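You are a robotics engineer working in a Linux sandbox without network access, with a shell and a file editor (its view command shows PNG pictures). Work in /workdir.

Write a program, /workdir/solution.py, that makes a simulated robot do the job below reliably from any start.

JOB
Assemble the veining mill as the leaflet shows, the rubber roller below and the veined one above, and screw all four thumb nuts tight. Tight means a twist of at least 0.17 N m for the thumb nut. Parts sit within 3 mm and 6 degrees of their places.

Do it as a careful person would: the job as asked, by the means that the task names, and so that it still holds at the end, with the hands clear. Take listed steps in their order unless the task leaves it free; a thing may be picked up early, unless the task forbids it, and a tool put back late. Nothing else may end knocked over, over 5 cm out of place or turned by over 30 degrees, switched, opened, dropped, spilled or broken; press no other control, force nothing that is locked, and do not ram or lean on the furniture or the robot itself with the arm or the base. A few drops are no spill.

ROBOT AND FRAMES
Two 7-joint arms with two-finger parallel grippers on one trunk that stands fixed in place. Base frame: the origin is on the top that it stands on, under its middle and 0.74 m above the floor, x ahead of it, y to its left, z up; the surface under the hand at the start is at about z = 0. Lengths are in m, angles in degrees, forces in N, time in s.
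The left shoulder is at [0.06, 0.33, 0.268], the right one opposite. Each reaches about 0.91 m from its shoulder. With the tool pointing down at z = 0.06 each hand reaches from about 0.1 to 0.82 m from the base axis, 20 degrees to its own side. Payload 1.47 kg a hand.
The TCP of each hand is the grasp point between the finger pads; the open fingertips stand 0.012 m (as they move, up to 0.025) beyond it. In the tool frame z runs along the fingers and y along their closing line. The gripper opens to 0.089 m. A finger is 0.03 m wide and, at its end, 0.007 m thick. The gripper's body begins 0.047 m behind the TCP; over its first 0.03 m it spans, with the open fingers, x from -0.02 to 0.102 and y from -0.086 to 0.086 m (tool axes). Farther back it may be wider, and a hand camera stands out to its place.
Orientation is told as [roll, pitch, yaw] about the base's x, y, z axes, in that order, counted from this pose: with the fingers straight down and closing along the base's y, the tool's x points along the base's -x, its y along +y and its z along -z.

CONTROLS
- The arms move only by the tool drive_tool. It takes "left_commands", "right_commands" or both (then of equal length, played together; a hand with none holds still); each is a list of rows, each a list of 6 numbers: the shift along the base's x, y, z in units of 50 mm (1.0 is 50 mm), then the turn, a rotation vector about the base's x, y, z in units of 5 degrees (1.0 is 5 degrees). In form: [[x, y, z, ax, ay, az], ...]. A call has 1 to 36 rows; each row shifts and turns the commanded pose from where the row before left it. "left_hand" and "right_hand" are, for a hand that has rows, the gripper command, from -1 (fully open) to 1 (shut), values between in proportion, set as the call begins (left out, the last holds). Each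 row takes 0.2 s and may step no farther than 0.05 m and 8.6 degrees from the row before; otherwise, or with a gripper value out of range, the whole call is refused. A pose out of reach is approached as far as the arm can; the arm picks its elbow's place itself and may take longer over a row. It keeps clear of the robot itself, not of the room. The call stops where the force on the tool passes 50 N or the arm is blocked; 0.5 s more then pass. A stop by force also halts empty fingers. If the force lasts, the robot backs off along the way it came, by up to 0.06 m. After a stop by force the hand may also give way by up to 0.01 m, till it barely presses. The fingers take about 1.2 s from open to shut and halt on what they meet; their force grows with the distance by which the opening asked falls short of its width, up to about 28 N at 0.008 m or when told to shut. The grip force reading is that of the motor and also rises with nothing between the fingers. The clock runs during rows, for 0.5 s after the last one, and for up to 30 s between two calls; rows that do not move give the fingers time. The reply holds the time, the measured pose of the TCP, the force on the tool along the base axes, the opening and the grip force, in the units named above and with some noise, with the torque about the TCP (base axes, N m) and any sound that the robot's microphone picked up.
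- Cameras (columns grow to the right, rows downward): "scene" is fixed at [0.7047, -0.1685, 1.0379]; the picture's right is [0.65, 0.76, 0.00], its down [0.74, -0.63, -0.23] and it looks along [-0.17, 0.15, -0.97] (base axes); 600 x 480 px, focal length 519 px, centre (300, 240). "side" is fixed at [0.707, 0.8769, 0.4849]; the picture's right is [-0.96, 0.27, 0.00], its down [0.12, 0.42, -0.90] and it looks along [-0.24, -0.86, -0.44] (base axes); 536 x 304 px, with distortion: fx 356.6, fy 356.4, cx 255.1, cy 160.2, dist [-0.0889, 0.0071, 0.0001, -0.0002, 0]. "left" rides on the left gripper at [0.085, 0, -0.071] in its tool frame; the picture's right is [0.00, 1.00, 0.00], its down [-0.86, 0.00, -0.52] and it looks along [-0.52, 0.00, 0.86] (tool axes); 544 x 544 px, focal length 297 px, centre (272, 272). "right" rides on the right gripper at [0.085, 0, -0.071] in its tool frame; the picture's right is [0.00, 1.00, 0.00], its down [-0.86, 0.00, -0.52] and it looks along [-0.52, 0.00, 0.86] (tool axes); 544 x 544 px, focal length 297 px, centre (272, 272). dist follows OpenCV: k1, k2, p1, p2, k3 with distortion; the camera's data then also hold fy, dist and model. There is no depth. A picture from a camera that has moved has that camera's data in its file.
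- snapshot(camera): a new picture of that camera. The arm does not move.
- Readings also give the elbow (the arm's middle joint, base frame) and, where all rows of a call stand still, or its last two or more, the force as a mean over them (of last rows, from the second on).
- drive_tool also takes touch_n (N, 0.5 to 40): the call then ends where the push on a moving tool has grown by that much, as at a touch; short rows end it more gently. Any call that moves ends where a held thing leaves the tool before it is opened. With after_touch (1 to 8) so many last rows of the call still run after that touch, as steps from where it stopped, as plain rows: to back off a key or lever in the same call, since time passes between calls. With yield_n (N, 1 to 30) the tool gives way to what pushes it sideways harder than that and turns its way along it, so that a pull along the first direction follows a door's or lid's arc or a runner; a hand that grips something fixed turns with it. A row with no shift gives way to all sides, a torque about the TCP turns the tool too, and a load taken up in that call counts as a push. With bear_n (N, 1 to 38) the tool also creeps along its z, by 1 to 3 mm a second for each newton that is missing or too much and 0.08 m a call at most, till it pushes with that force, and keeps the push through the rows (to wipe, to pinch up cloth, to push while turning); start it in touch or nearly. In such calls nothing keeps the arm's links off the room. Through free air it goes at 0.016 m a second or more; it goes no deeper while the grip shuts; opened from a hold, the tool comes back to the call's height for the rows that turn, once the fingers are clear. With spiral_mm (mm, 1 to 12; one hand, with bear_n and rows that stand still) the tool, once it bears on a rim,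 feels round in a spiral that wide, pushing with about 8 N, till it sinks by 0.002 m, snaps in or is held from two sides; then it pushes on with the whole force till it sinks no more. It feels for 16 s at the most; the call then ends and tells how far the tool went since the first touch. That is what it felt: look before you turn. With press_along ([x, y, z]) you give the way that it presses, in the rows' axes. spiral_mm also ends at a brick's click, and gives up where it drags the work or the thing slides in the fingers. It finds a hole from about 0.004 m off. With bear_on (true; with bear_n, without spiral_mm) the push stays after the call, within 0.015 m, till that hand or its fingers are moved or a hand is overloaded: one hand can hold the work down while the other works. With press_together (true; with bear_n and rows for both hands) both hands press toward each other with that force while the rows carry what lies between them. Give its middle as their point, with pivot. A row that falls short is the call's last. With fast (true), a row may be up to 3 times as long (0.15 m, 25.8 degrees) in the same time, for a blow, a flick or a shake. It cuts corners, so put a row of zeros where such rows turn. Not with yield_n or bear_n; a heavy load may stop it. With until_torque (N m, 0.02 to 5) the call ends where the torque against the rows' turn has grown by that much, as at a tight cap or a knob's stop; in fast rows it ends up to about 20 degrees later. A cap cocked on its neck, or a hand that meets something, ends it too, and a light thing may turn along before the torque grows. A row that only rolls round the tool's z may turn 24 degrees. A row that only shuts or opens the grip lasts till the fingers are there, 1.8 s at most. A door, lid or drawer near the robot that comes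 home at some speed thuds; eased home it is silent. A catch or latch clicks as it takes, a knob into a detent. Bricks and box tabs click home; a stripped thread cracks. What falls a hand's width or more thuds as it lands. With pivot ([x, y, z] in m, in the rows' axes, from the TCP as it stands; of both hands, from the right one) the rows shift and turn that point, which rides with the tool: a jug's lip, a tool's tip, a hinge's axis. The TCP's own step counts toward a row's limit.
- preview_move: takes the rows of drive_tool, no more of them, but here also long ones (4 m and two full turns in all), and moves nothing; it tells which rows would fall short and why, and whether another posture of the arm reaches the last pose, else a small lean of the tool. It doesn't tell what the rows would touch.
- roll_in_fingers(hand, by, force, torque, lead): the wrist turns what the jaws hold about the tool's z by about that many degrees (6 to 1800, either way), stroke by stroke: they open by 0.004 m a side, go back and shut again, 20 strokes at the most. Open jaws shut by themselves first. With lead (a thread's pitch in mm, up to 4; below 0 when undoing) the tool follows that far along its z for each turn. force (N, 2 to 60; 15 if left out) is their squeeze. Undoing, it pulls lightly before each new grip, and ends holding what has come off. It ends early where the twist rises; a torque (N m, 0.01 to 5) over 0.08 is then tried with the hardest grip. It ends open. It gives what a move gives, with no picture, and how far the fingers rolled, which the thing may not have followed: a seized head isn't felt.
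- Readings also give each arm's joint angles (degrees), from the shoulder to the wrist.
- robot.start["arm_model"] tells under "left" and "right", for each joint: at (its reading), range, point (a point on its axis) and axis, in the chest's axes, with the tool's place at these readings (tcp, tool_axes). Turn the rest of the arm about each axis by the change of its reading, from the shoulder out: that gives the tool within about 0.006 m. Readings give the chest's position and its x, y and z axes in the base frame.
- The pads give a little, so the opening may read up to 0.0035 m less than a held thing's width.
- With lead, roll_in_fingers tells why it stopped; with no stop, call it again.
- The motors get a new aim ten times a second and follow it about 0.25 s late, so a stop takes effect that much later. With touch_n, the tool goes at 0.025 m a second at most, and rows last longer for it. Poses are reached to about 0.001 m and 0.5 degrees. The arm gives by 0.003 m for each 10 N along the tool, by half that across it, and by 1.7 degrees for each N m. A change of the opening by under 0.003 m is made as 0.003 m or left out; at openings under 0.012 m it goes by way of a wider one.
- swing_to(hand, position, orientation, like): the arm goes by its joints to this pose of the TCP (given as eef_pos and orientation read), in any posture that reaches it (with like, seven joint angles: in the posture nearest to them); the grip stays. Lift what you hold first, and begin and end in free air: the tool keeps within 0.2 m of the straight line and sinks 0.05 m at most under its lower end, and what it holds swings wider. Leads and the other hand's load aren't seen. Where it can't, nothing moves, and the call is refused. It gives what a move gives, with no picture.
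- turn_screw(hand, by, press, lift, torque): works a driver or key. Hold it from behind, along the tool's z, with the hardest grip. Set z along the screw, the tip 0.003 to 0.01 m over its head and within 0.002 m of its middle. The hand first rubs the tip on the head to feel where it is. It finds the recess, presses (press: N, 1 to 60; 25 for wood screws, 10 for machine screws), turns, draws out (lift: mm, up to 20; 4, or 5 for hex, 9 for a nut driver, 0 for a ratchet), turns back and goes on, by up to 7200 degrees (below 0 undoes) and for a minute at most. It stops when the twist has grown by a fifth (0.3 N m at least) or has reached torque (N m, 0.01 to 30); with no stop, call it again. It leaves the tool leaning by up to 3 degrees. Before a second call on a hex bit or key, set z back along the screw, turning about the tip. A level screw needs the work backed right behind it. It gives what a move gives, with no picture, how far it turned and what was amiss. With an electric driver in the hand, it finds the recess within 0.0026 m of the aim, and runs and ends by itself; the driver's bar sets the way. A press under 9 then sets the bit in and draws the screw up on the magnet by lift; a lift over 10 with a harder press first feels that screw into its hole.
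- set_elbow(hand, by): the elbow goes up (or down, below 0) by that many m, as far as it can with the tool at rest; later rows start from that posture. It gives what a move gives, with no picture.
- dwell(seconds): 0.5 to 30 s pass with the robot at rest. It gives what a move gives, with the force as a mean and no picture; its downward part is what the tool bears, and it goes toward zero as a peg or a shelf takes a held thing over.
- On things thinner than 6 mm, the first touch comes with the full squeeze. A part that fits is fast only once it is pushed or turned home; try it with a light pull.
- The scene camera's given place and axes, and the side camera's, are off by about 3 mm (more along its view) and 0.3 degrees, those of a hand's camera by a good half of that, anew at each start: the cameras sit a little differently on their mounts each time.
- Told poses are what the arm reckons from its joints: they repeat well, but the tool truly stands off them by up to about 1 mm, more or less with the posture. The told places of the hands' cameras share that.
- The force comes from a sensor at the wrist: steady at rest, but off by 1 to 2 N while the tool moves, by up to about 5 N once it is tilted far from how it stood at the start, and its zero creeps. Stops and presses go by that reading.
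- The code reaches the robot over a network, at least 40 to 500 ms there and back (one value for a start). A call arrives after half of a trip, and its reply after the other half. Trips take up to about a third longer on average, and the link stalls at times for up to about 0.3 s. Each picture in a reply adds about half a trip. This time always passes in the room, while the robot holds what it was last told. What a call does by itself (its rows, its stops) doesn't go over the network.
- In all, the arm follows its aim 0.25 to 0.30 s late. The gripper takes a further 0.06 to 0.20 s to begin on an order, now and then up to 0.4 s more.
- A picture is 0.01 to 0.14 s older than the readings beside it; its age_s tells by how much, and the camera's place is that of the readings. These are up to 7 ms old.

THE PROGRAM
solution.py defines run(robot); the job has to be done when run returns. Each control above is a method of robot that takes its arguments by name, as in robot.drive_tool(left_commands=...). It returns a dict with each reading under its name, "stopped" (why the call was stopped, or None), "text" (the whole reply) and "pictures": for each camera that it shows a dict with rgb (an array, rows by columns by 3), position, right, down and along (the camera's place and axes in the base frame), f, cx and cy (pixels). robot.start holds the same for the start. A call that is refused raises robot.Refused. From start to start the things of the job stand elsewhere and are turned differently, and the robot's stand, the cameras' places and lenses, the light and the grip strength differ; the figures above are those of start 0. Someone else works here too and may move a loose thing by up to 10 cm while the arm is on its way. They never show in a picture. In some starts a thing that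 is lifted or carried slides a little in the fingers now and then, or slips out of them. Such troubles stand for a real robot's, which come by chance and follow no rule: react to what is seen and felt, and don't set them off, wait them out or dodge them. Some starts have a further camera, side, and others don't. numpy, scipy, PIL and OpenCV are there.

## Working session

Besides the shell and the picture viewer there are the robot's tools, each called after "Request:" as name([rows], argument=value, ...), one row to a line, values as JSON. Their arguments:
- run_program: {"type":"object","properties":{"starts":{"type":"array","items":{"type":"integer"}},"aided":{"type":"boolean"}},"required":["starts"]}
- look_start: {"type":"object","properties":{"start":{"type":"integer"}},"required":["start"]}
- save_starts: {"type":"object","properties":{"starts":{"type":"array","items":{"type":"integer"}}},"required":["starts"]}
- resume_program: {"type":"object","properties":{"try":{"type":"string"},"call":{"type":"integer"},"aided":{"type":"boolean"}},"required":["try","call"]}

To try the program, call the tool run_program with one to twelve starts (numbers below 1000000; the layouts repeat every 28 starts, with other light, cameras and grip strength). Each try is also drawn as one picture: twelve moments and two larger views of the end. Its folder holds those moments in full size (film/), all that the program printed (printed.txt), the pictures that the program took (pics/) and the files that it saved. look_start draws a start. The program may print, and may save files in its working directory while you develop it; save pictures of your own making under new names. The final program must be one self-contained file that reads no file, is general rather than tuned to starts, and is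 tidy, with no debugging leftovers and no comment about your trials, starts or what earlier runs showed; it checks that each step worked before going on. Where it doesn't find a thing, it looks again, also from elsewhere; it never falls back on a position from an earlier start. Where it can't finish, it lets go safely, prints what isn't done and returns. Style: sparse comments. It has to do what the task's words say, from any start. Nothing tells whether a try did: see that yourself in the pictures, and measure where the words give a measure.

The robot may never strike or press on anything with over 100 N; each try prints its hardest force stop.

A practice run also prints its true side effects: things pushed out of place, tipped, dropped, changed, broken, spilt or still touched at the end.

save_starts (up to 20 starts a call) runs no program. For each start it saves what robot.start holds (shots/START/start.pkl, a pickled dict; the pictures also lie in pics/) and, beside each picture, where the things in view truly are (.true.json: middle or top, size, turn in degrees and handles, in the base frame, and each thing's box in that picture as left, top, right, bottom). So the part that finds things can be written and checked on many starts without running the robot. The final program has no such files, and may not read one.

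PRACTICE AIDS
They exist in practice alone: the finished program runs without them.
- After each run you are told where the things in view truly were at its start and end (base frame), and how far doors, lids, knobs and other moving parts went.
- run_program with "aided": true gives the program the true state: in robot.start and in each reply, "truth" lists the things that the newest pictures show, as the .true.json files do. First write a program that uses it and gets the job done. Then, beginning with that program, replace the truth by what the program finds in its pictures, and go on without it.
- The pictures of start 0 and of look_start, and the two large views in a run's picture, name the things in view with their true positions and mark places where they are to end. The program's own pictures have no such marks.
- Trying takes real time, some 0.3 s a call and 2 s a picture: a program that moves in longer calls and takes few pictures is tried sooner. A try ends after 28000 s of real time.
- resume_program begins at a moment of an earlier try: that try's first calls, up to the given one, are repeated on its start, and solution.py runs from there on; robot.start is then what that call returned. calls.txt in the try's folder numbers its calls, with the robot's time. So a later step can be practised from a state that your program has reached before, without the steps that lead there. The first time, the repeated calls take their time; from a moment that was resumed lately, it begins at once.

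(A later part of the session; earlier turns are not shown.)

```bash
cd /workdir && cat src/g_plan.py; cat devtail.py quick.py
```

```text
# ---------------------------------------------------------------- planning grips

class Obstacles:
    def __init__(self, solids):
        self.solids = [(inv(T), b) for T, b in solids]
        self.mids = np.array([apply(T, b.mid) for T, b in solids])
        self.halves = np.array([np.abs(T[:3, :3]) @ b.half for T, b in solids])

    def gap(self, P, enough=0.006):
        """How far the points stay from the table and the solids."""
        gap = min(enough, P[:, 2].min())
        lo, hi = P.min(0), P.max(0)
        for k in np.flatnonzero((np.abs(self.mids - (lo + hi) / 2) < self.halves + (hi - lo) / 2 + enough).all(1)):
            if gap > 0:
                U, block = self.solids[k]
                gap = min(gap, block.distance(apply(U, P)).min())
        return gap

    def hand_gap(self, tool, width, enough=0.006, spare=0.0):
        """How far the hand stays from them, with so much to spare behind the fingers."""
        fingers, body = hand_skin(round(width / MM))
        gap = self.gap(apply(tool, fingers), enough)
        return gap if gap <= 0 else min(gap, self.gap(apply(tool, body), enough + spare) - spare)


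Grip = collections.namedtuple("Grip", "pose width lean cost")
Plan = collections.namedtuple("Plan", "arm tool opening held width goal cost")


@functools.cache
def grips(kind):
    """Tool poses in the part's axes at which the pads cover enough of a face."""
    found, usual = [], None
    for number, (degrees, width, half, low, high) in enumerate(kind.faces):
        face = lattice(np.linspace(-half, half, 15), [0], np.linspace(low, high, 15))
        area, middle = half * (high - low), np.array([0, 0, (low + high) / 2])
        axes = about(middle, turn(X, 90)) if degrees is None else turn(Z, degrees)
        asides = np.array([0, -4, 4, -8, 8, -12, 12] + [-17, 17, -23, 23] * int(half > 0.03)) * MM
        for lean in sorted([*range(-180, 180, 10), -5, 5], key=abs):
            R = shift(middle) @ turn(Y, lean) @ DOWN
            P = apply(inv(R), face)
            for deeper, aside in itertools.product(np.array([0, -1.5, 1.5, -3, 4, 8, 13, 20]) * MM, asides):
                tip = P[:, 2].min() + kind.depth + deeper
                cover = ramp(np.minimum(0.015 - np.abs(P[:, 0] - aside), 0.0195 - np.abs(P[:, 2] - tip + 0.0195)), 0.001, 0.003)
                usual = usual or cover.mean() * area
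                share = cover.mean() * area / usual
                if share > 0.55:
                    cost = 8 * max(0, 1 - share) + (aside / 0.008) ** 2 + abs(deeper) / 0.004 + number
                    pose = R @ shift(aside, 0, tip - tip_reach(width))
                    found += [Grip(axes @ turn(Z, flip) @ pose, width, lean if number == 0 else 180, cost) for flip in (0, 180)]
    return found


def endings(kind, rests, grip):
    """Ways to let a part go on a flat top so that it ends in one of the orientations: cost, turn and drop."""
    found, skin = [], np.vstack(hand_skin(round((grip.width + 2 * SLACK) / MM)))
    for R in rests:
        along = (R @ grip.pose)[:3, 2]
        lean = angle(along, -Z)
        for tilt in range(0, (kind.sway if len(rests) == 1 else 12) + 1, 12):
            if 0 <= lean - tilt < 66:
                T = turn(unit(np.cross(along, -Z)), tilt) @ R
                tool = T @ grip.pose
                drop = max(0, (kind.shape.hull @ T[2, :3]).min() + 0.0015 - (skin @ tool[2, :3]).min() - tool[2, 3])
                if drop < 0.004 and abs(tool[2, 1]) < 0.3:
                    found.append((((lean - tilt) / 35) ** 2 + tilt / 12 + drop / 0.0015, T, drop))
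    return found


def spun(part):
    """The poses that the part may as well have."""
    kind = part.kind
    if kind.spin is X:
        return [part.upright @ turn(X, a) for a in (0, -15, 15)]
    poses = [part.upright]
    if len(kind.alike) > 2 and part.tilt > 60:
        poses.append(part.upright @ kind.alike[1])
    if kind.spin is None:
        return poses
    turns = (0, -12, 12) if 30 < part.tilt < 150 else range(0, 180, 15)
    return [T @ turn(Z, heading(T[2, :2]) + 90 + a) for T in poses for a in turns]


def righted(part, pose):
    """The pose as far toward level as the closing jaws will turn the part."""
    degrees = min(angle(pose[:3, 2], Z), 15)
    return about(part.centre, turn(unit(np.cross(pose[:3, 2], Z)), degrees)) @ pose


class Planner:
    """Finds where to take a part so that the hand is clear there and where it lets go."""

    def __init__(self, scene, arms, part, failed, shun):
        self.scene, self.arms, self.part, self.kind, self.failed, self.shun = scene, arms, part, part.kind, failed, shun
        fixed = [(scene.mill, BOARD), (scene.mill, WALL)] + [(shift(a.shoulder * (1, 1, 0)), rod(70, (0, 340))) for a in arms]
        self.others = Obstacles(scene.solids(but=part) + fixed)
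        self.itself = Obstacles(part.solids())

    def reachable(self, arm, tool):
        joints, hover = arm.posture(tool), lift(tool, HOVER)
        top = None if joints is None or arm.posture(hover) is None else arm.above(tool, TRAVEL)
        if top is None or arm.posture(between(hover, top, 0.6)) is None:
            return False
        points = arm.chain(joints)[0]
        links = np.vstack([np.linspace(a, b, 8) for a, b in zip(points[3:], points[4:])])
        return np.abs(links[:, 1] - arm.shoulder[1]).max() < ACROSS and self.others.gap(links, 0.06) > 0.055

    def opening(self, tool, width):
        """The opening for the way down and what its tightness costs, or None."""
        gap = self.others.hand_gap(tool, width + 0.003, spare=SPARE)
        if gap < 0.001:
            return None
        way = [shift(way_out(tool) * h) @ tool for h in (0, 0.008, 0.018, 0.03, HOVER)]
        way += [lift(way[-1], h) for h in (0.025, 0.05, 0.08)]
        options = []
        for extra, cost in ((0.016, 0), (0.01, 1), (0.006, 3)):
            wide = min(width + extra, OPEN)
            gaps = list(itertools.takewhile(lambda g: g > 0.001, (self.others.hand_gap(T, wide, spare=SPARE) for T in way)))
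            if len(gaps) == len(way) and self.itself.hand_gap(tool, wide) > 0.001:
                tight = ramp(np.array([gap, *gaps[:3], min(gaps[3:])]), np.array([0.0024, 0.0024, 0.005, 0.005, 0.005]), 0.001)
                options.append((cost + 3 * tight @ tight, wide))
                if options[-1][0] < cost + 1:
                    break
        return min(options, default=None)

    def release(self, seat, held, width):
        """The lowest tool pose over the seat at which the hand may open, or None."""
        margin = min(0.0015, (width - 0.0162) / 2)

        def clear(fall):
            return all(self.others.hand_gap(lift(tool, fall), w, 0.002) > margin for w in (width + 2 * SLACK, width))

        tool, low, high = seat @ inv(held), 0, self.kind.fall
        if clear(low):
            return tool
        if not clear(high):
            return None
        while high - low > 0.0008:
            low, high = (low, (low + high) / 2) if clear((low + high) / 2) else ((low + high) / 2, high)
        return lift(tool, high)

    def seatings(self, seat):
        """The part's poses in this seat."""
        turns = (0, 90, 180, 270) if self.kind is NUT else (0,) if self.kind is VEINED else (0, 180)
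        return [self.scene.mill @ seat @ turn(Z, a) for a in turns]

    def into(self, seat):
        """A grip from which the part goes straight into the mill."""
        def goal(arm, grip, tool):
            options = []
            for k, pose in enumerate(self.seatings(seat)):
                key = (id(grip), k)
                if key not in known:
                    known[key] = self.release(pose, inv(grip.pose), grip.width)
                if known[key] is not None and self.reachable(arm, known[key]):
                    roll = arm.posture(known[key])[6]
                    extra = (known[key] - pose @ grip.pose)[2, 3] / 0.004 + abs(roll - arm.posture(tool)[6]) / 400
                    options.append((extra + 2 * ramp(abs(roll), 120, 170), k, known[key]))
            return min(options, default=None)

        known = {}
        return self.best(spun(self.part), lambda grip: abs(grip.lean) / 8 if abs(grip.lean) <= 20 else None, goal)

    def aside(self, rests):
        """A grip from which the part can be put on a free place of the board in one of these orientations."""
        def cost(grip):
            return min((option[0] for option in endings(self.kind, rests, grip)), default=None)

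        def goal(arm, grip, tool):
            tool = self.free_place(arm, endings(self.kind, rests, grip), grip, tool)
            return None if tool is None else (0, 0, tool)

        poses = spun(self.part)
        plan = self.best(poses, cost, goal)
        if plan is None and 5 < self.part.tilt < 60:
            plan = self.best([righted(self.part, T) for T in poses], cost, goal)
        return plan

    def places(self):
        """Places on the board, the roomy and near ones first; none beside the part to shun."""
        places = apply(self.scene.mill, lattice(np.arange(-0.36, 0.37, 0.02), np.arange(-0.16, 0.09, 0.02), [0.015]))
        if self.shun:
            places = places[np.linalg.norm(places - self.shun.centre, axis=1) > self.kind.shape.reach + self.shun.kind.shape.reach + 0.04]
        room = np.minimum(self.scene.room(places, self.part), self.scene.inland(places)) - self.kind.shape.reach
        cramped = ramp(np.min([np.linalg.norm((places - a.shoulder)[:, :2], axis=1) for a in self.arms], 0), 0.36, 0.26)
        return places[np.argsort(np.linalg.norm(places - self.part.centre, axis=1) - 8 * np.minimum(room, 0.045) + 0.2 * cramped)[:25]]

    def free_place(self, arm, endings, grip, tool):
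        """The tool pose at which to put the held part down, away from everything."""
        for (_, R, drop), place in itertools.product(sorted(endings, key=lambda e: e[0]), self.places):
            facing = heading(tool[:3, 1]) - heading((R @ grip.pose)[:3, 1]) if abs(R[2, 2]) > 0.5 else -heading(R[:3, 2])
            for yaw in sorted(range(-180, 180, 30), key=abs):
                pose = lift(self.scene.rest(self.kind, turn(Z, facing + yaw) @ R, place), drop)
                goal, wide = pose @ grip.pose, grip.width + 2 * SLACK
                if (self.others.gap(apply(lift(pose, 0.008), self.kind.shape.skin)) > 0.005
                        and self.others.hand_gap(goal, wide) > 0.0005
                        and all(self.others.hand_gap(lift(goal, h), wide, spare=SPARE) > 0.005 for h in (0.01, 0.04, 0.08))
                        and self.reachable(arm, goal) and (abs(R[2, 2]) > 0.5 or self.room_to_lean(pose))):
                    return goal
        return None

    def room_to_lean(self, pose):
        """Whether a hand could come from the top's side, as it must to stand up a part that lies so."""
        tool = tool_pose(apply(pose, self.kind.shape.mid) + 0.01 * Z, heading(pose[:3, 2]), 35) @ shift(0, 0, -0.02)
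        return any(self.others.hand_gap(T, 0.05, spare=SPARE) > 0.003 and self.reachable(arm, T)
                   for T in (tool, tool @ turn(Z, 180)) for arm in self.arms)

    def approaches(self, load):
        """Ways, as lists of places, to where a load that fills these points can go up beside the mill."""
        mill = self.scene.mill
        room = FRAME.hi + np.ptp(apply(inv(mill), load), axis=0) / 2 + (0.055, 0.04, 0)
        rays = np.array([turn(Z, a)[:3, 0] for a in range(-195, 16, 15)])
        ring = apply(mill, room * rays / np.abs(rays).max(1, keepdims=True)) * (1, 1, 0)
        corners = list(apply(mill, room * [(-1, -1, 0), (1, -1, 0)]) * (1, 1, 0))
        return [[]] + [via + [end] for end in ring for via in ([], corners[:1], corners[1:], corners, corners[::-1])]

    def route(self, plan, pose):
        """Legs, each a height and an end, that take the held part over a pose.

        It stays as low as the things on the board allow, and goes up close to its seat and far from the table's edge.
        """
        arm, mill, shape = plan.arm, self.scene.mill, self.kind.shape
        load = np.vstack([apply(plan.held, shape.skin), *hand_skin(round(plan.width / MM))])
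        below = -min((load @ T[2, :3]).min() for T in (arm.aim, pose))
        heights = [h for h in np.arange(BOARD_HEIGHT + 0.018, 0.1, 0.014) + below if h > arm.aim[2, 3] + 0.008]
        high = mill[2, 3] + 0.155 + max(0.03, below)
        here, goal = (apply(T @ plan.held, shape.mid) * (1, 1, 0) for T in (arm.aim, pose))
        over, to_mill = [(high, arm.above(pose, high))], self.scene.on_frame(goal)

        def cost(way, height):
            places = np.array([here, *way])
            length, forward = np.linalg.norm(np.diff(places, axis=0), axis=1).sum(), -apply(inv(mill), places[-1])[1]
            return np.linalg.norm(places[-1] - goal) + 0.7 * max(0, forward) + 0.1 * length + height

        @functools.cache
        def at(place, height):
            if place is None:
                return arm.above(arm.aim, height)
            T = shift(place - goal + (height - pose[2, 3]) * Z) @ pose
            return T if self.reachable(arm, T) else None

        @functools.cache
        def clear(first, last, height):
            A, B = at(first, height), at(last, height)
            if A is None or B is None:
                return False
            poses = itertools.chain(arm.way(A, B), (lift(B, up) for up in np.arange(0.015, high - height, 0.015)))
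            return all(self.others.gap(apply(T, load), 0.014) > 0.013 for T in poses)

        ways = self.approaches(apply(pose @ plan.held, shape.hull)) if to_mill else [[goal]]
        for way, height in sorted(itertools.product(ways, heights), key=lambda option: cost(*option)):
            places = [None, *map(tuple, way)]
            if all(clear(first, last, height) for first, last in zip(places, places[1:])):
                return [(height, at(place, height)) for place in places[1:]] + (over if to_mill else [])
        return over

    def slides(self):
        """Shifts that would give the part more room, each with its cost."""
        centre, skin = self.part.centre, apply(self.part.pose, self.kind.shape.skin)
        slim, now = centre + 0.9 * (skin - centre) + 0.0015 * Z, self.scene.room(skin, self.part).min()
        for degrees, length in itertools.product(range(0, 360, 15), (0.03, 0.05, 0.08, 0.12)):
            by = length * (self.scene.mill @ turn(Z, degrees))[:3, 0]
            room = self.scene.room(skin + by, self.part).min()
            if (room > now + 0.008 and self.scene.inland(centre + by) > min(0.03, self.scene.inland(centre))
                    and all(self.others.gap(slim + by * share) > 0 for share in np.linspace(0.1, 1, 10))):
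                yield length / 0.04 - min(room, 0.04) / 0.008, by

    def shove(self):
        """A stroke of the shut fingers that slides the part to where it has more room: arm, first pose and shift; or None."""
        centre, options = self.part.centre, []
        skin = apply(self.part.pose, self.kind.shape.skin) - centre
        for (cost, by), yaw, height in itertools.product(self.slides(), (90, 270, 0, 180), skin[:, 2].min() + np.array([0.0025, 0.0155])):
            along, across = unit(by), np.cross(Z, unit(by))
            wide, thick = (0.015, 0.013) if yaw % 180 else (0.0065, 0.015)
            for aside, lean in itertools.product(np.array([0, -6, 6, -12, 12, -25, 25, -60, 60]) * MM, range(-45, 46, 15)):
                met = skin[(np.abs(skin @ across - aside) < wide - 0.003) & (skin[:, 2] > height + 0.003)]
                if len(met):
                    tips = centre + ((met @ along).min() - thick - 0.003) * along + aside * across
                    tips[2] += height + 0.015 * abs(np.sin(np.radians(lean)))
                    tool = tool_pose(tips, heading(by) + yaw, lean) @ shift(0, 0, -tip_reach(0))
                    off_centre = max(0, abs(aside) - 0.6 * wide) / (0.3 * self.kind.shape.reach)
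                    options.append((cost + off_centre + 0.01 / wide + self.risk(tool), tool, by))
        for _, tool, by in sorted(options, key=lambda option: option[0]):
            way = [tool @ shift(0, 0, -back) for back in (0, 0.015, 0.03, HOVER)]
            way += [lift(way[-1], height) for height in (0.04, 0.08)]
            stroke = [shift(by * share) @ tool for share in (0.25, 0.5, 0.75)] + [shift(by) @ T for T in way]
            if (all(self.others.hand_gap(T, 0, spare=SPARE) > 0.0015 for T in way + stroke)
                    and all(self.itself.hand_gap(T, 0) > 0.001 for T in way)):
                for arm in self.arms:
                    if self.reachable(arm, tool) and self.reachable(arm, shift(by) @ tool):
                        return arm, tool, by
        return None

    def risk(self, tool):
        """What it costs that the hand leans, or comes as it did in a try that failed."""
        repeats = sum(np.dot(apart(tool, T), (1 / 0.015, 1 / 25)) < 1 for T in self.failed)
        return (angle(tool[:3, 2], -Z) / 35) ** 2 + 5 * abs(tool[2, 1]) + 4 * repeats

    def best(self, poses, extra, goal):
        """The cheapest grip on the part in one of these poses; extra prices a grip's use and goal finds its place to let go."""
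        options = []
        for grip in grips(self.kind):
            tools = [T @ grip.pose for T in poses if T[2, :3] @ grip.pose[:3, 2] < -0.4]
            more = extra(grip) if tools else None
            if more is not None:
                options += [(grip.cost + more + self.risk(T), T, grip) for T in tools]
        options.sort(key=lambda o: o[0])
        plan, patience = None, 30
        for cost, tool, grip in options:
            if plan and (cost > plan.cost - 0.5 or patience < 0):
                break
            fingers = self.opening(tool, grip.width)
            if fingers is None or plan and cost + fingers[0] > plan.cost:
                continue
            patience -= plan is not None
            for far, arm in enumerate(self.arms):
                end = goal(arm, grip, tool) if self.reachable(arm, tool) else None
                if end is not None:
                    total = cost + fingers[0] + end[0] + 4 * far + 2 * ramp(abs(arm.posture(tool)[6]), 130, 170)
                    if plan is None or total < plan.cost:
                        plan = Plan(arm, tool, fingers[1], inv(grip.pose), grip.width, end[2], total)
                    break
        return plan


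def way_out(tool):
    """The steepest way up that keeps a part between the fingers."""
    return unit(Z - tool[2, 1] * tool[:3, 1])


UPRIGHT, UPSIDE_DOWN = [np.eye(4)], [turn(X, 180)]
ON_A_SIDE = [turn(axis, a) for axis in (X, Y) for a in (90, -90)]
HOVER, SLACK, SPARE = 0.045, 0.003, 0.004
ACROSS = 0.52  # how far an arm works to the side of its shoulder
WALL = Block((-700, -560), 700, (0, 800))


import pickle, traceback, time
np.set_printoptions(precision=4,suppress=True,linewidth=200)
def pp(T): return np.r_[T[:3,3]*1e3,Rotation.from_matrix(T[:3,:3]).as_euler('xyz',degrees=True)].round(1).tolist()
LOG=dict(n=0,calls=0,job=None,f=None,pics=[])
def log(*a,view=None,items=()):
    if LOG['f'] is None: LOG['f']=open('log.txt','w')
    tag=''
    if view is not None:
        LOG['n']+=1; tag=f"<o{LOG['n']:03d}>"; im=cv2.resize(view.rgb[:,:,::-1].copy(),None,fx=2,fy=2,interpolation=cv2.INTER_CUBIC)
        for p in items:
            P=apply(p.pose,p.kind.shape.outline(apply(inv(p.pose),view.eye))[0]); P=P[view.sees(P,LOG['job'].scene.screens(p.pose,p.kind))] if len(P) else P
            for q in view.project(P)*2+0.5: cv2.circle(im,(int(q[0]*8),int(q[1]*8)),6,(255,0,255),-1,cv2.LINE_AA,3)
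        c=np.clip(view.project(items[0].centre)*2,220,868).astype(int)
        cv2.imwrite(f"o{LOG['n']:03d}.jpg",im[c[1]-220:c[1]+220,c[0]-220:c[0]+220])
    print(f"{LOG['calls']:4d} {LOG['job'].latest.get('clock',0):6.1f}",*a,tag,file=LOG['f'],flush=True)
_call,_look=Arm.call,Arm.look
def call(self,control,**k):
    LOG['calls']+=1; r=_call(self,control,**k)
    if 'sound' in r['text'] or 'thud' in r['text'] or 'crack' in r['text']: log('SOUND',[l for l in r['text'].split('\n') if 'sound' in l or 'thud' in l or 'crack' in l])
    if r['stopped'] and 'as much as was asked' not in r['stopped'] and 'twist' not in r['stopped']: log('STOP',r['stopped'])
    return r
def look(self):
    v=_look(self); p=dict(self.latest['pictures'][self.name]); p['rgb']=cv2.imencode('.png',p['rgb'])[1]
    with open('views.pkl','ab') as f: pickle.dump(dict(call=LOG['calls'],hand=self.name,pic=p,tool=v.tool,width=self.width,mount=self.mount[0],truth=self.latest.get('truth')),f)
    return v
Arm.call,Arm.look=call,look
def state(job):
    return dict(mill=job.scene.mill,wood=job.scene.wood,parts=[(p.kind.name,p.pose,p.score,p.seated,p.inspected) for p in job.scene.parts],arms={a.name:(a.mount[0],a.mill,a.in_hand,a.aim,a in job.parked) for a in job.arms},calls=LOG['calls'])
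_install=Job.install
def install(self,kind,seat):
    with open('states.pkl','ab') as f: pickle.dump(state(self),f)
    log('=====',kind.name,(seat[:3,3]*1e3).round()); return _install(self,kind,seat)
Job.install=install
def restore(robot,folder,call):
    states=[]
    with open(f'/workdir/runs/{folder}/states.pkl','rb') as f:
        while True:
            try: states.append(pickle.load(f))
            except EOFError: break
    st=[s for s in states if s['calls']<=call][-1]
    robot.start['pictures']={n:robot.snapshot(camera=n)['pictures'][n] for n in('left','right')}
    job=LOG['job']=Job(robot); LOG['calls']=call+2
    job.scene=Scene(st['mill']); job.scene.wood=st['wood']; kinds={k.name:k for k in LEAFLET_ORDER}
    for n,pose,score,seated,inspected in st['parts']:
        p=Part(kinds[n],pose,score); p.seated,p.inspected=seated,inspected; job.scene.parts.append(p)
    for a in job.arms:
        a.mount[0],a.mill,a.in_hand,_,parked=st['arms'][a.name]
        if parked: job.parked.add(a)
    job.surveys=1
    return job
def carry_on(job):
    for kind in LEAFLET_ORDER:
        for seat in kind.seats[sum(p.seated and p.kind is kind for p in job.scene.parts):]: job.install(kind,seat)
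    for a in job.arms: job.park(a)
def main(robot):
    job=LOG['job']=Job(robot)
    try: job.assemble()
    finally: job.withdraw(); print('undone',job.undone()); log('END',job.undone(),time.process_time())
def run(robot):
    try: main(robot)
    except SystemExit: pass
    except Exception: log(traceback.format_exc()); print(traceback.format_exc()[-300:])
def _screw(self,arm,nut,gap):
    arm.go(tool_pose(apply(nut,(NUT_GRIP+gap)*Z),heading(-arm.aim[:3,0]))); arm.roll(100,lead=1.0,torque=0.12); return True
Job.screw=_screw
_cs=Job.check_seat
def _check(self,arm,part,place):
    return _cs(self,arm,part,lift(place,0.0057) if part.kind is NUT else place)
Job.check_seat=_check
```

```bash
cd /workdir && cat src/e_arm.py src/d_parts.py; cat rec.py lg.sh tr.sh slips.py ed.py
```

```text
# ---------------------------------------------------------------- arms

OPEN, TRAVEL = 0.089, 0.22
ELBOW_BACK = -0.11  # a wall stands behind the robot
LEFTMOST = {"left": 3, "right": 90}  # turned further, the left shoulder's housing meets the leaflet
DOWN = turn(Y, 180)
CAMERA = shift(0.085, 0, -0.071) @ turn(Y, -31.25) @ turn(Z, 90)


def tool_pose(position, yaw, lean=0.0):
    return shift(position) @ turn(Z, yaw) @ turn(Y, lean) @ DOWN


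def tip_reach(width):
    """How far the fingertips stand beyond the TCP; the fingers swing on links."""
    return 0.025 - 0.0507 + np.sqrt(0.0507 ** 2 - (width / 2 - 0.0105) ** 2)


def finger_blocks(width, spare=0.0):
    """Pad, backing and knuckle of both fingers in the tool frame."""
    base = np.array([0, width / 2, tip_reach(width)]) / MM
    boxes = np.array([[(-15, 0, -39), (15, 6.5, 0)], [(-8, 6, -40), (8, 13, -8)], [(-13, 1, -55), (13, 18, -39)]]) + base
    boxes = np.concatenate([boxes, np.sort(boxes * (1, -1, 1), axis=1)]) + [[-spare], [spare]]
    return [Block(*box.T) for box in boxes]


@functools.cache
def hand_skin(width):
    """Points on the fingers and on the rest of the hand, at an opening in whole mm."""
    side, tip = width / 2, tip_reach(width * MM) / MM
    links = [np.linspace((x, s * a[0], a[1]), (x, s * b[0], b[1]), 12) * MM for s in (-1, 1) for half, a, b in (
        (13, (side + 1, tip - 55), (22, -50)), (7, (side + 18, tip - 42), (side + 52, tip - 62)),
        (7, (side + 52, tip - 62), (side + 45, tip - 95))) for x in (-half, 0, half)]
    body = [Block((-20, 28), 50, (-90, -44)), Block((-32, 32), 45, (-150, -90)), Block((66, 105), 15, (-97, -58)),
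            Block((28, 70), 15, (-125, -92)), Block((-54, -25), 17, (-117, -78)), rod(45, (-290, -150))]
    return (np.vstack([b.skin(0.003 if k % 3 < 2 else 0.006) for k, b in enumerate(finger_blocks(width * MM))]),
            np.vstack(links + [b.skin(0.005 if k == 0 else 0.015) for k, b in enumerate(body)]))


def hand_screens(tool, width):
    return [(tool, b) for b in finger_blocks(width, 1.0) + [Block((-20, 30), 90, (-150, -42))]]


class Arm:
    def __init__(self, robot, name, latest):
        self.robot, self.name, self.latest = robot, name, latest
        self.model = {k: np.array(v, float) for k, v in robot.start["arm_model"][name].items()}
        self.chest = np.array(robot.start["chest position"])
        self.shoulder = self.chest + self.model["point"][0]
        self.mount, self.mill = [np.eye(4)], None
        self.aim = self.pose
        self.in_hand = inv(View(robot.start["pictures"][name], self.mount).told) @ self.pose

    def read(self, what):
        return np.array(self.latest[f"{self.name}_{what}"], float)

    @property
    def pose(self):
        T = shift(self.read("eef_pos"))
        T[:3, :3] = Rotation.from_euler("xyz", self.read("orientation"), degrees=True).as_matrix()
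        return T @ DOWN

    @property
    def width(self):
        return float(self.read("gripper_width"))

    def chain(self, joints):
        """The joints' points and axes and the tool's pose at these joint angles."""
        m, T, points, axes = self.model, shift(self.chest), [], []
        for point, axis, change in zip(m["point"], unit(m["axis"]), joints - m["at"]):
            points.append(apply(T, point))
            axes.append(T[:3, :3] @ axis)
            step = turn(axis, change)
            step[:3, 3] = point - step[:3, :3] @ point
            T = T @ step
        tool = shift(m["tcp"])
        tool[:3, :3] = m["tool_axes"].T
        return np.array(points), np.array(axes), T @ tool

    def cramped(self, points, axes):
        """Whether the elbow would come near the wall, or the upper arm, which bulges to its right, near the leaflet."""
        if points[3, 0] - 0.04 * abs(axes[3, 0]) < ELBOW_BACK:
            return True
        upper = np.linspace(points[1], points[2], 20) - np.multiply.outer([0, 0.04], axes[1] * np.sign(axes[1, 1]))[:, None]
        return self.mill is not None and LEAFLET.distance(apply(inv(self.mill @ LEAFLET_POSE), upper)).min() < 0.065

    def posture(self, T):
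        """Joint angles for a tool pose with the elbow upright, or None where it is out of reach."""
        way, sign = heading(T[:3, 3] - 0.2 * T[:3, 2] - self.shoulder), np.sign(self.model["axis"][0, 2])
        for facing in np.minimum(way + np.array([0, -14, 14]), LEFTMOST[self.name]):
            q = np.array([sign * facing, 10, sign * (way - facing), 110, 0, 60, 0])
            _, axes, now = self.chain(q)
            q[6] = np.degrees(untwist(T @ inv(now))[3:] @ axes[6])
            for _ in range(25):
                points, axes, now = self.chain(q)
                miss = np.r_[T[:3, 3] - now[:3, 3], 0.3 * untwist(T @ inv(now))[3:]]
                if np.linalg.norm(miss) < 3e-4:
                    break
                J = np.vstack([np.cross(axes, now[:3, 3] - points).T, 0.3 * axes.T])[:, 1:]
                step = np.linalg.solve(J.T @ J + 1e-4 * np.eye(6), J.T @ miss)
                q[1:] += np.degrees(step * min(1, 0.4 / np.abs(step).max()))
            else:
                return None
            if self.cramped(points, axes):
                return None
            q[6] = (q[6] + 180) % 360 - 180
            low, high = self.model["range"].T
            if (np.minimum(q - low, high - q) > (7, 7, 7, 3, 7, 7, 7)).all() and q[3] > 25 and q[5] > 15:
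                return q
        return None

    def above(self, T, height):
        """The pose at this height at least, as far out from the shoulder as the arm needs there; or None."""
        raised, away = lift(T, max(0, height - T[2, 3])), unit((T[:3, 3] - self.shoulder) * (1, 1, 0))
        poses = (shift(away * out) @ raised for out in (0, 0.025, 0.05, 0.08))
        return next((P for P in poses if self.posture(P) is not None), None)

    def call(self, control, **arguments):
        self.latest.update(getattr(self.robot, control)(**arguments))
        return self.latest

    def drive(self, path, width=None, still=0, **options):
        """Plays the poses as rows; returns why it stopped early, or None."""
        rows, before = [], self.aim
        for T in list(path) + [path[-1] if len(path) else self.aim] * still:
            rows.append(np.r_[(T[:3, 3] - before[:3, 3]) / 0.05, np.degrees(untwist(T @ inv(before))[3:]) / 5].tolist())
            before = T
        if width is not None:
            options[f"{self.name}_hand"] = float(np.clip(1 - 2 * width / OPEN, -1, 1))
        for k in range(0, len(rows), 36):
            stopped = self.call("drive_tool", **{f"{self.name}_commands": rows[k:k + 36]}, **options)["stopped"]
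            if stopped:
                break
        if stopped and "row's line" in stopped:
            path = [self.aim, *path]
            line = [between(A, B, k / 10) for A, B in zip(path, path[1:]) for k in range(11)]
            self.aim = min(line, key=lambda T: np.dot(apart(T, self.pose), (1, 0.001)))
        else:
            self.aim = self.pose if stopped else before
        return stopped

    def go(self, *targets, pace=0.04, **options):
        """Straight moves from the commanded pose through the targets; pace is a row's length, for all or for each."""
        path, before = [], self.aim
        for T, step in zip(targets, np.broadcast_to(pace, len(targets))):
            length, degrees = apart(before, T)
            n = max(1, int(np.ceil(max(length / step, degrees / 7.5) - 1e-6)))
            path += [between(before, T, (k + 1) / n) for k in range(n)]
            before = T
        return self.drive(path, **options)

    def bend(self, T, joints, pace=0.04):
        """A straight move on which the tool turns the way that the joints allow."""
        start, before = self.read("joint angles"), self.aim
        first, last = inv(self.chain(start)[2]) @ before, inv(self.chain(joints)[2]) @ T

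        def at(share):
            pose = self.chain(start + share * (joints - start))[2] @ between(first, last, share)
            pose[:3, 3] = between(before, T, share)[:3, 3]
            return pose

        degrees = max(apart(at(k / 12), at((k + 1) / 12))[1] for k in range(12)) * 12
        n = int(max(apart(before, T)[0] / pace, degrees / 7.5)) + 1
        return self.drive([at((k + 1) / n) for k in range(n)])

    def grip(self, width):
        return self.drive([], width, still=1)

    def way(self, A, B):
        """The poses that the tool passes as it bends from one pose to the other."""
        for joints, place in zip(np.linspace(self.posture(A), self.posture(B), 21), np.linspace(A[:3, 3], B[:3, 3], 21)):
            T = self.chain(joints)[2]
            yield shift(place - T[:3, 3]) @ T

    def swing(self, T):
        """Goes to a pose by the joints, or in a straight line where the tool would dip on that way."""
        joints = self.posture(T)
        heights = [self.chain(q)[2][2, 3] for q in np.linspace(self.read("joint angles"), joints, 11)]
        if min(heights) < min(heights[0], heights[-1], TRAVEL) - 0.008:
            return self.bend(T, joints)
        orientation = Rotation.from_matrix((T @ inv(DOWN))[:3, :3]).as_euler("xyz", degrees=True)
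        try:
            stopped = self.call("swing_to", hand=self.name, position=T[:3, 3].tolist(), orientation=orientation.tolist(),
                                like=joints.tolist())["stopped"]
        except self.robot.Refused:
            return self.bend(T, joints)
        self.aim = self.pose if stopped else T
        return stopped

    def roll(self, degrees, **options):
        """Winds the open hand back, so that one stroke of the wrist does it, and turns what is between the fingers."""
        back = self.read("joint angles")[6] - 125
        self.drive([self.aim @ turn(Z, a) for a in np.linspace(0, back, int(abs(back) / 22) + 2)[1:]])
        stopped = self.call("roll_in_fingers", hand=self.name, by=degrees, **options)["stopped"]
        self.aim = self.pose
        return stopped or ""

    def look(self):
        """A picture at rest, with the camera placed by the same readings that the moves go by."""
        self.call("dwell", seconds=0.5)
        view = View(self.call("snapshot", camera=self.name)["pictures"][self.name], self.mount)
        view.told[:3, 3] += (self.pose - view.told @ self.in_hand)[:3, 3]
        view.tool = view.told @ self.in_hand
        view.screens = hand_screens(view.tool, self.width)
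        return view


# ---------------------------------------------------------------- the mill and its parts

def ramp(value, zero, one):
    return np.clip((value - zero) / (one - zero), 0, 1)


def paint(colour, tones):
    """How well tones, counted from those of the board's wood, fit a colour."""
    light, red, yellow = np.moveaxis(tones, -1, 0)
    green = ramp(red - 0.5 * yellow, -0.04, -0.08)
    if colour == "green":
        return green
    if colour == "blue":
        return ramp(yellow, -0.27, -0.36) * (1 - green)
    if colour == "red":
        return ramp(red, 0.2, 0.3)
    if colour == "brass":
        return np.maximum(ramp(yellow, 0.08, 0.16), ramp(yellow - red, 0.08, 0.14)) * ramp(red, 0.3, 0.2)
    low, high, warmest = GREYS[colour]
    grey = ramp(yellow, warmest + 0.04, warmest) * ramp(yellow, -0.36, -0.28) * (1 - green)
    return grey * ramp(light, low - 0.25, low) * ramp(light, high + 0.25, high)


def pair(x, y, z, **how):
    """Two blocks mirrored in x."""
    return [Block(side, y, z, **how) for side in (x, (-x[1], -x[0]))]


def rod(radius, z, x=0, y=0, cut=False):
    return Block((x - radius, x + radius), (y - radius, y + radius), z, 2, cut)


def bearing(height, *grooves):
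    return [Block(12, 13, (0, height)), *pair((8.5, 12), 18, (0, height)),
            *(Block(12, 6.4, (z - 6.4, z + 6.4), 0, cut=True) for z in grooves)]


def roller(end):
    return [Block(40, 20, 20, 0), Block(42.7, 11, 11, 0), Block((-72, end), 6, 6, 0)]


class Kind:
    """A sort of part, in the axes in which it sits in the mill.

    faces: where the jaws can take it, as (turn about z, width, half length, lowest z, highest z), the usual grip first;
    with no turn, it is taken by top and bottom as it lies.
    depth: how far the fingertips pass the top of that face. spin: the axis of a round part.
    entry, fall: how far above its seat it meets its guides, and may be let go. flips: half turns that leave it as it was.
    sway: the tilt from which it rights itself on a flat top.
    """

    def __init__(self, name, colour, blocks, seats, faces, depth, entry, fall=0, spin=None, flips="z", sway=12):
        self.name, self.colour, self.spin, self.sway = name, colour, spin, sway
        self.seats = [shift(np.array(seat) * MM) for seat in seats]
        self.faces = [(degrees, *np.array(sizes) * MM) for degrees, *sizes in faces]
        self.depth, self.entry, self.fall = depth * MM, entry * MM, fall * MM
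        large = max(b.half.max() for b in blocks) > 0.025
        self.shape = Shape(blocks, 2.0 if large else 1.5, 0.8 if large else 0.5)
        self.rough = Shape(blocks, 4.0 if large else 3.0, 1.0)
        self.alike = [np.eye(4)] + [about(self.shape.mid, turn({"x": X, "y": Y, "z": Z}[a], 180)) for a in flips]


GREYS = {"black": (-3, -0.45, -0.08), "rubber": (-0.9, -0.05, -0.08), "steel": (-0.5, 1, -0.065), "white": (-0.2, 1, -0.08)}
BOARD_HEIGHT = 0.009
POST, STUD, SOCKET = 58, 26, 44
STUDS = [(x, y) for x in (-POST, POST) for y in (-STUD, STUD)]


def on_both_posts(z):
    return [(-POST, 0, z), (POST, 0, z)]


FEED = Kind("feed plate", "white", [Block(12, 4.2, (0, 44)), Block(28.7, 19.9, (44, 47)), *pair((26.2, 28.7), 19.9, (47, 53))],
            [(0, -SOCKET, 13.5), (0, SOCKET, 13.5)], [(90, 58, 20, 44, 53), (0, 40, 29, 44, 50), (90, 24, 5, 0, 44), (0, 10, 12, 0, 44)],
            depth=16, entry=16, sway=0)
BOTTOM = Kind("bottom bearing", "white", bearing(26, 26), on_both_posts(13.5),
              [(90, 24, 18, 0, 26), (0, 36, 12, 0, 26)], depth=10, entry=97, fall=45)
RUBBER = Kind("rubber roller", "rubber", roller(72), [(0, 0, 39.5)], [(0, 40, 40, -1, 1)], depth=5, entry=77, fall=35, spin=X)
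MIDDLE = Kind("middle bearing", "blue", bearing(42, 0, 42), on_both_posts(39.5),
              [(90, 24, 18, 0, 42), (0, 36, 12, 0, 42)], depth=13, entry=71, fall=15, flips="xyz")
VEINED = Kind("veined roller", "brass", roller(81) + [Block((81, 95), 29, 29, 0)], [(0, 0, 81.5)], [(0, 40, 40, -1, 1)],
              depth=9, entry=35, fall=5, spin=X, flips="")
TOP = Kind("top bearing", "black", bearing(16, 0) + [rod(2.8, (16, 22))], on_both_posts(81.5),
           [(90, 24, 18, 0, 16), (0, 36, 12, 0, 16)], depth=8, entry=29, fall=22)
PAD = Kind("spring pad", "red", [rod(8.55, (0, 11)), rod(3.3, (0, 11), cut=True)], on_both_posts(97.5),
           [(90, 17.5, 1, 0, 11), (None, 11, 3, 2.5, 8.5)], depth=7, entry=8, fall=4, spin=Z, flips="xyz", sway=36)
BAR = Kind("yoke bar", "steel", [Block(9, 36, (0, 9)), *(rod(3.4, (0, 9), y=y, cut=True) for y in (-STUD, STUD))],
           on_both_posts(110), [(90, 18, 36, 0, 9), (0, 72, 9, 0, 9), (None, 9, 9, -31.5, 40.5)], depth=6.5, entry=21, fall=4, flips="xyz", sway=36)
NUT = Kind("thumb nut", "brass", [rod(7, (0, 4)), rod(11.9, (4, 15)), rod(3, (0, 15), cut=True)],
           [(x, y, 119) for x, y in STUDS], [(90, 24, 1, 4, 15), (None, 15, 4, 3.5, 11.5)], depth=10, entry=12, spin=Z, sway=24)
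LEAFLET_ORDER = [FEED, BOTTOM, RUBBER, MIDDLE, VEINED, TOP, PAD, BAR, NUT]

FRAME = Shape([Block(84.5, 65.5, (0, 13)), *(rod(2.9, (110, 131), x, y) for x, y in STUDS)] + [
    b for s in (np.array([1, 1]), np.array([-1, -1])) for b in (
        Block(15.3, sorted(s * (35.7, 52.3)), (13, 29)), Block(12.3, sorted(s * (38.7, 49.3)), (13, 29), cut=True),
        *pair((50, 66), sorted(s * (13.4, 34.8)), (13, 107)), *pair((52, 64), sorted(s * (15.4, 34.8)), (107, 110)))], 3, 1.0)
BOARD = Block(409, (-210, 138), (-9, 0))
STANDS = pair((36, 74), (-162, -138), (0, 14)) + [
    Block((x - 5, x + 5), (y - 14, y + 14), (0, z)) for x in (-323, -207) for y, z in ((10, 36), (-110, 26))]
LEAFLET, LEAFLET_POSE = Block(212, (0, 150), (-10, 298)), shift(0, 0.142, 0) @ turn(X, -30)
exec(open('/workdir/dev.py').read())
def pp(T): return np.r_[T[:3,3]*1e3,Rotation.from_matrix(T[:3,:3]).as_euler('xyz',degrees=True)].round(1).tolist()
def many(path):
    out=[]
    with open(path,'rb') as f:
        while True:
            try: out.append(pickle.load(f))
            except EOFError: return out
def states(run): return many(f'/workdir/runs/{run}/states.pkl')
def views(run,calls=None,mounts=None):
    out=[]
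    for r in many(f'/workdir/runs/{run}/views.pkl'):
        if calls is not None and not calls(r['call']): continue
        p=dict(r['pic']); p['rgb']=cv2.imdecode(p['rgb'],1)
        v=View(p,mounts[r['hand']] if mounts else [r['mount']]); v.tool=r['tool']; v.screens=hand_screens(v.tool,r['width']); v.call=r['call']; v.hand=r['hand']; v.width=r['width']; out.append(v)
    return out
KINDS={k.name:k for k in LEAFLET_ORDER}
def scene_of(st):
    sc=Scene(st['mill']); sc.wood=st['wood']
    for n,pose,score,seated,inspected in st['parts']:
        p=Part(KINDS[n],pose,score); p.seated,p.inspected=seated,inspected; sc.parts.append(p)
    return sc
def arms_of(s):
    class R: pass
    r=R(); r.start=pickle.load(open(f'/workdir/shots/{s}/start.pkl','rb')); l=dict(r.start)
    return [Arm(r,n,l) for n in('left','right')]
# usage: lg.sh run [from] [to]
awk -v a=${2:-0} -v b=${3:-99999} '$1+0>=a && $1+0<=b' runs/$1/log.txt | grep -v -E " frame \[| found |^Trace|^  File|^    |^$" | sed -E 's/; the commanded pose is now the measured one//; s/\(the readings are from after the stop\)//; s/, /,/g; s/\.0([],])/\1/g; s/ +/ /g' | cut -c1-${W:-190}
for d in runs/$1_start*; do echo "== $d"; grep -E "trouble|STOP|SOUND|detour|touch|reach|END|plan.*None|Error" $d/log.txt | sed -E 's/; the commanded pose is now the measured one//; s/, /,/g; s/ +/ /g' | cut -c1-${W:-150}; done
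import re,glob,sys,numpy as np
rows=[]
for d in sorted(sum((glob.glob(f'runs/{r}_*') for r in sys.argv[1:]),[])):
    L=open(d+'/log.txt').read().split('\n')
    for i,l in enumerate(L):
        if ' carry stopped' in l and 'left the tool' in l:
            tool=np.array(eval(re.search(r'(\[.*\])',l)[1])); w=float(l.split()[-1])
            j=max(k for k in range(i) if re.search(r' (plan|detour) .*\(',L[k])); name=' '.join(L[j].split()[3:5]); grip=eval(L[j][L[j].index('('):])
            g=max(k for k in range(i) if ' gripped ' in L[k]); dt=float(l.split()[1])-float(L[g].split()[1])
            pick=np.array([x for x in grip if isinstance(x,list)][0]); best=None
            for m in L[i:]:
                if '=====' in m or ' hover ' in m: break
                r=re.search(r'(inspect|found) '+name+r' \[(.*)\] (\d+)',m)
                if r:
                    P=np.array(r[2].split(),float)*1e3; dd=np.linalg.norm(P[:2]-tool[:2])
                    if best is None or dd<best[0]: best=(dd,P,int(r[3]))
            rows.append((name,f"{d[5:]:13s} dt{dt:4.1f} up{tool[2]-pick[2]:4.0f} gone{np.linalg.norm(tool[:2]-pick[:2]):4.0f} at {tool[:2].round()} w{w*1e3:3.0f} -> "+(f"{(best[1][:2]-tool[:2]).round()} d{best[0]:.0f} tilt {best[2]}" if best else 'LOST')))
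for r in sorted(rows): print(f'{r[0]:15s}',r[1])
def sub(f,a,b):
    f='/workdir/'+{'F':'src/f_find.py','G':'src/g_plan.py','A':'src/e_arm.py','H':'src/h_job.py','D':'src/d_parts.py','V':'src/c_view.py'}.get(f,f)
    s=open(f).read(); assert s.count(a)==1,(f,a,s.count(a)); open(f,'w').write(s.replace(a,b))
```

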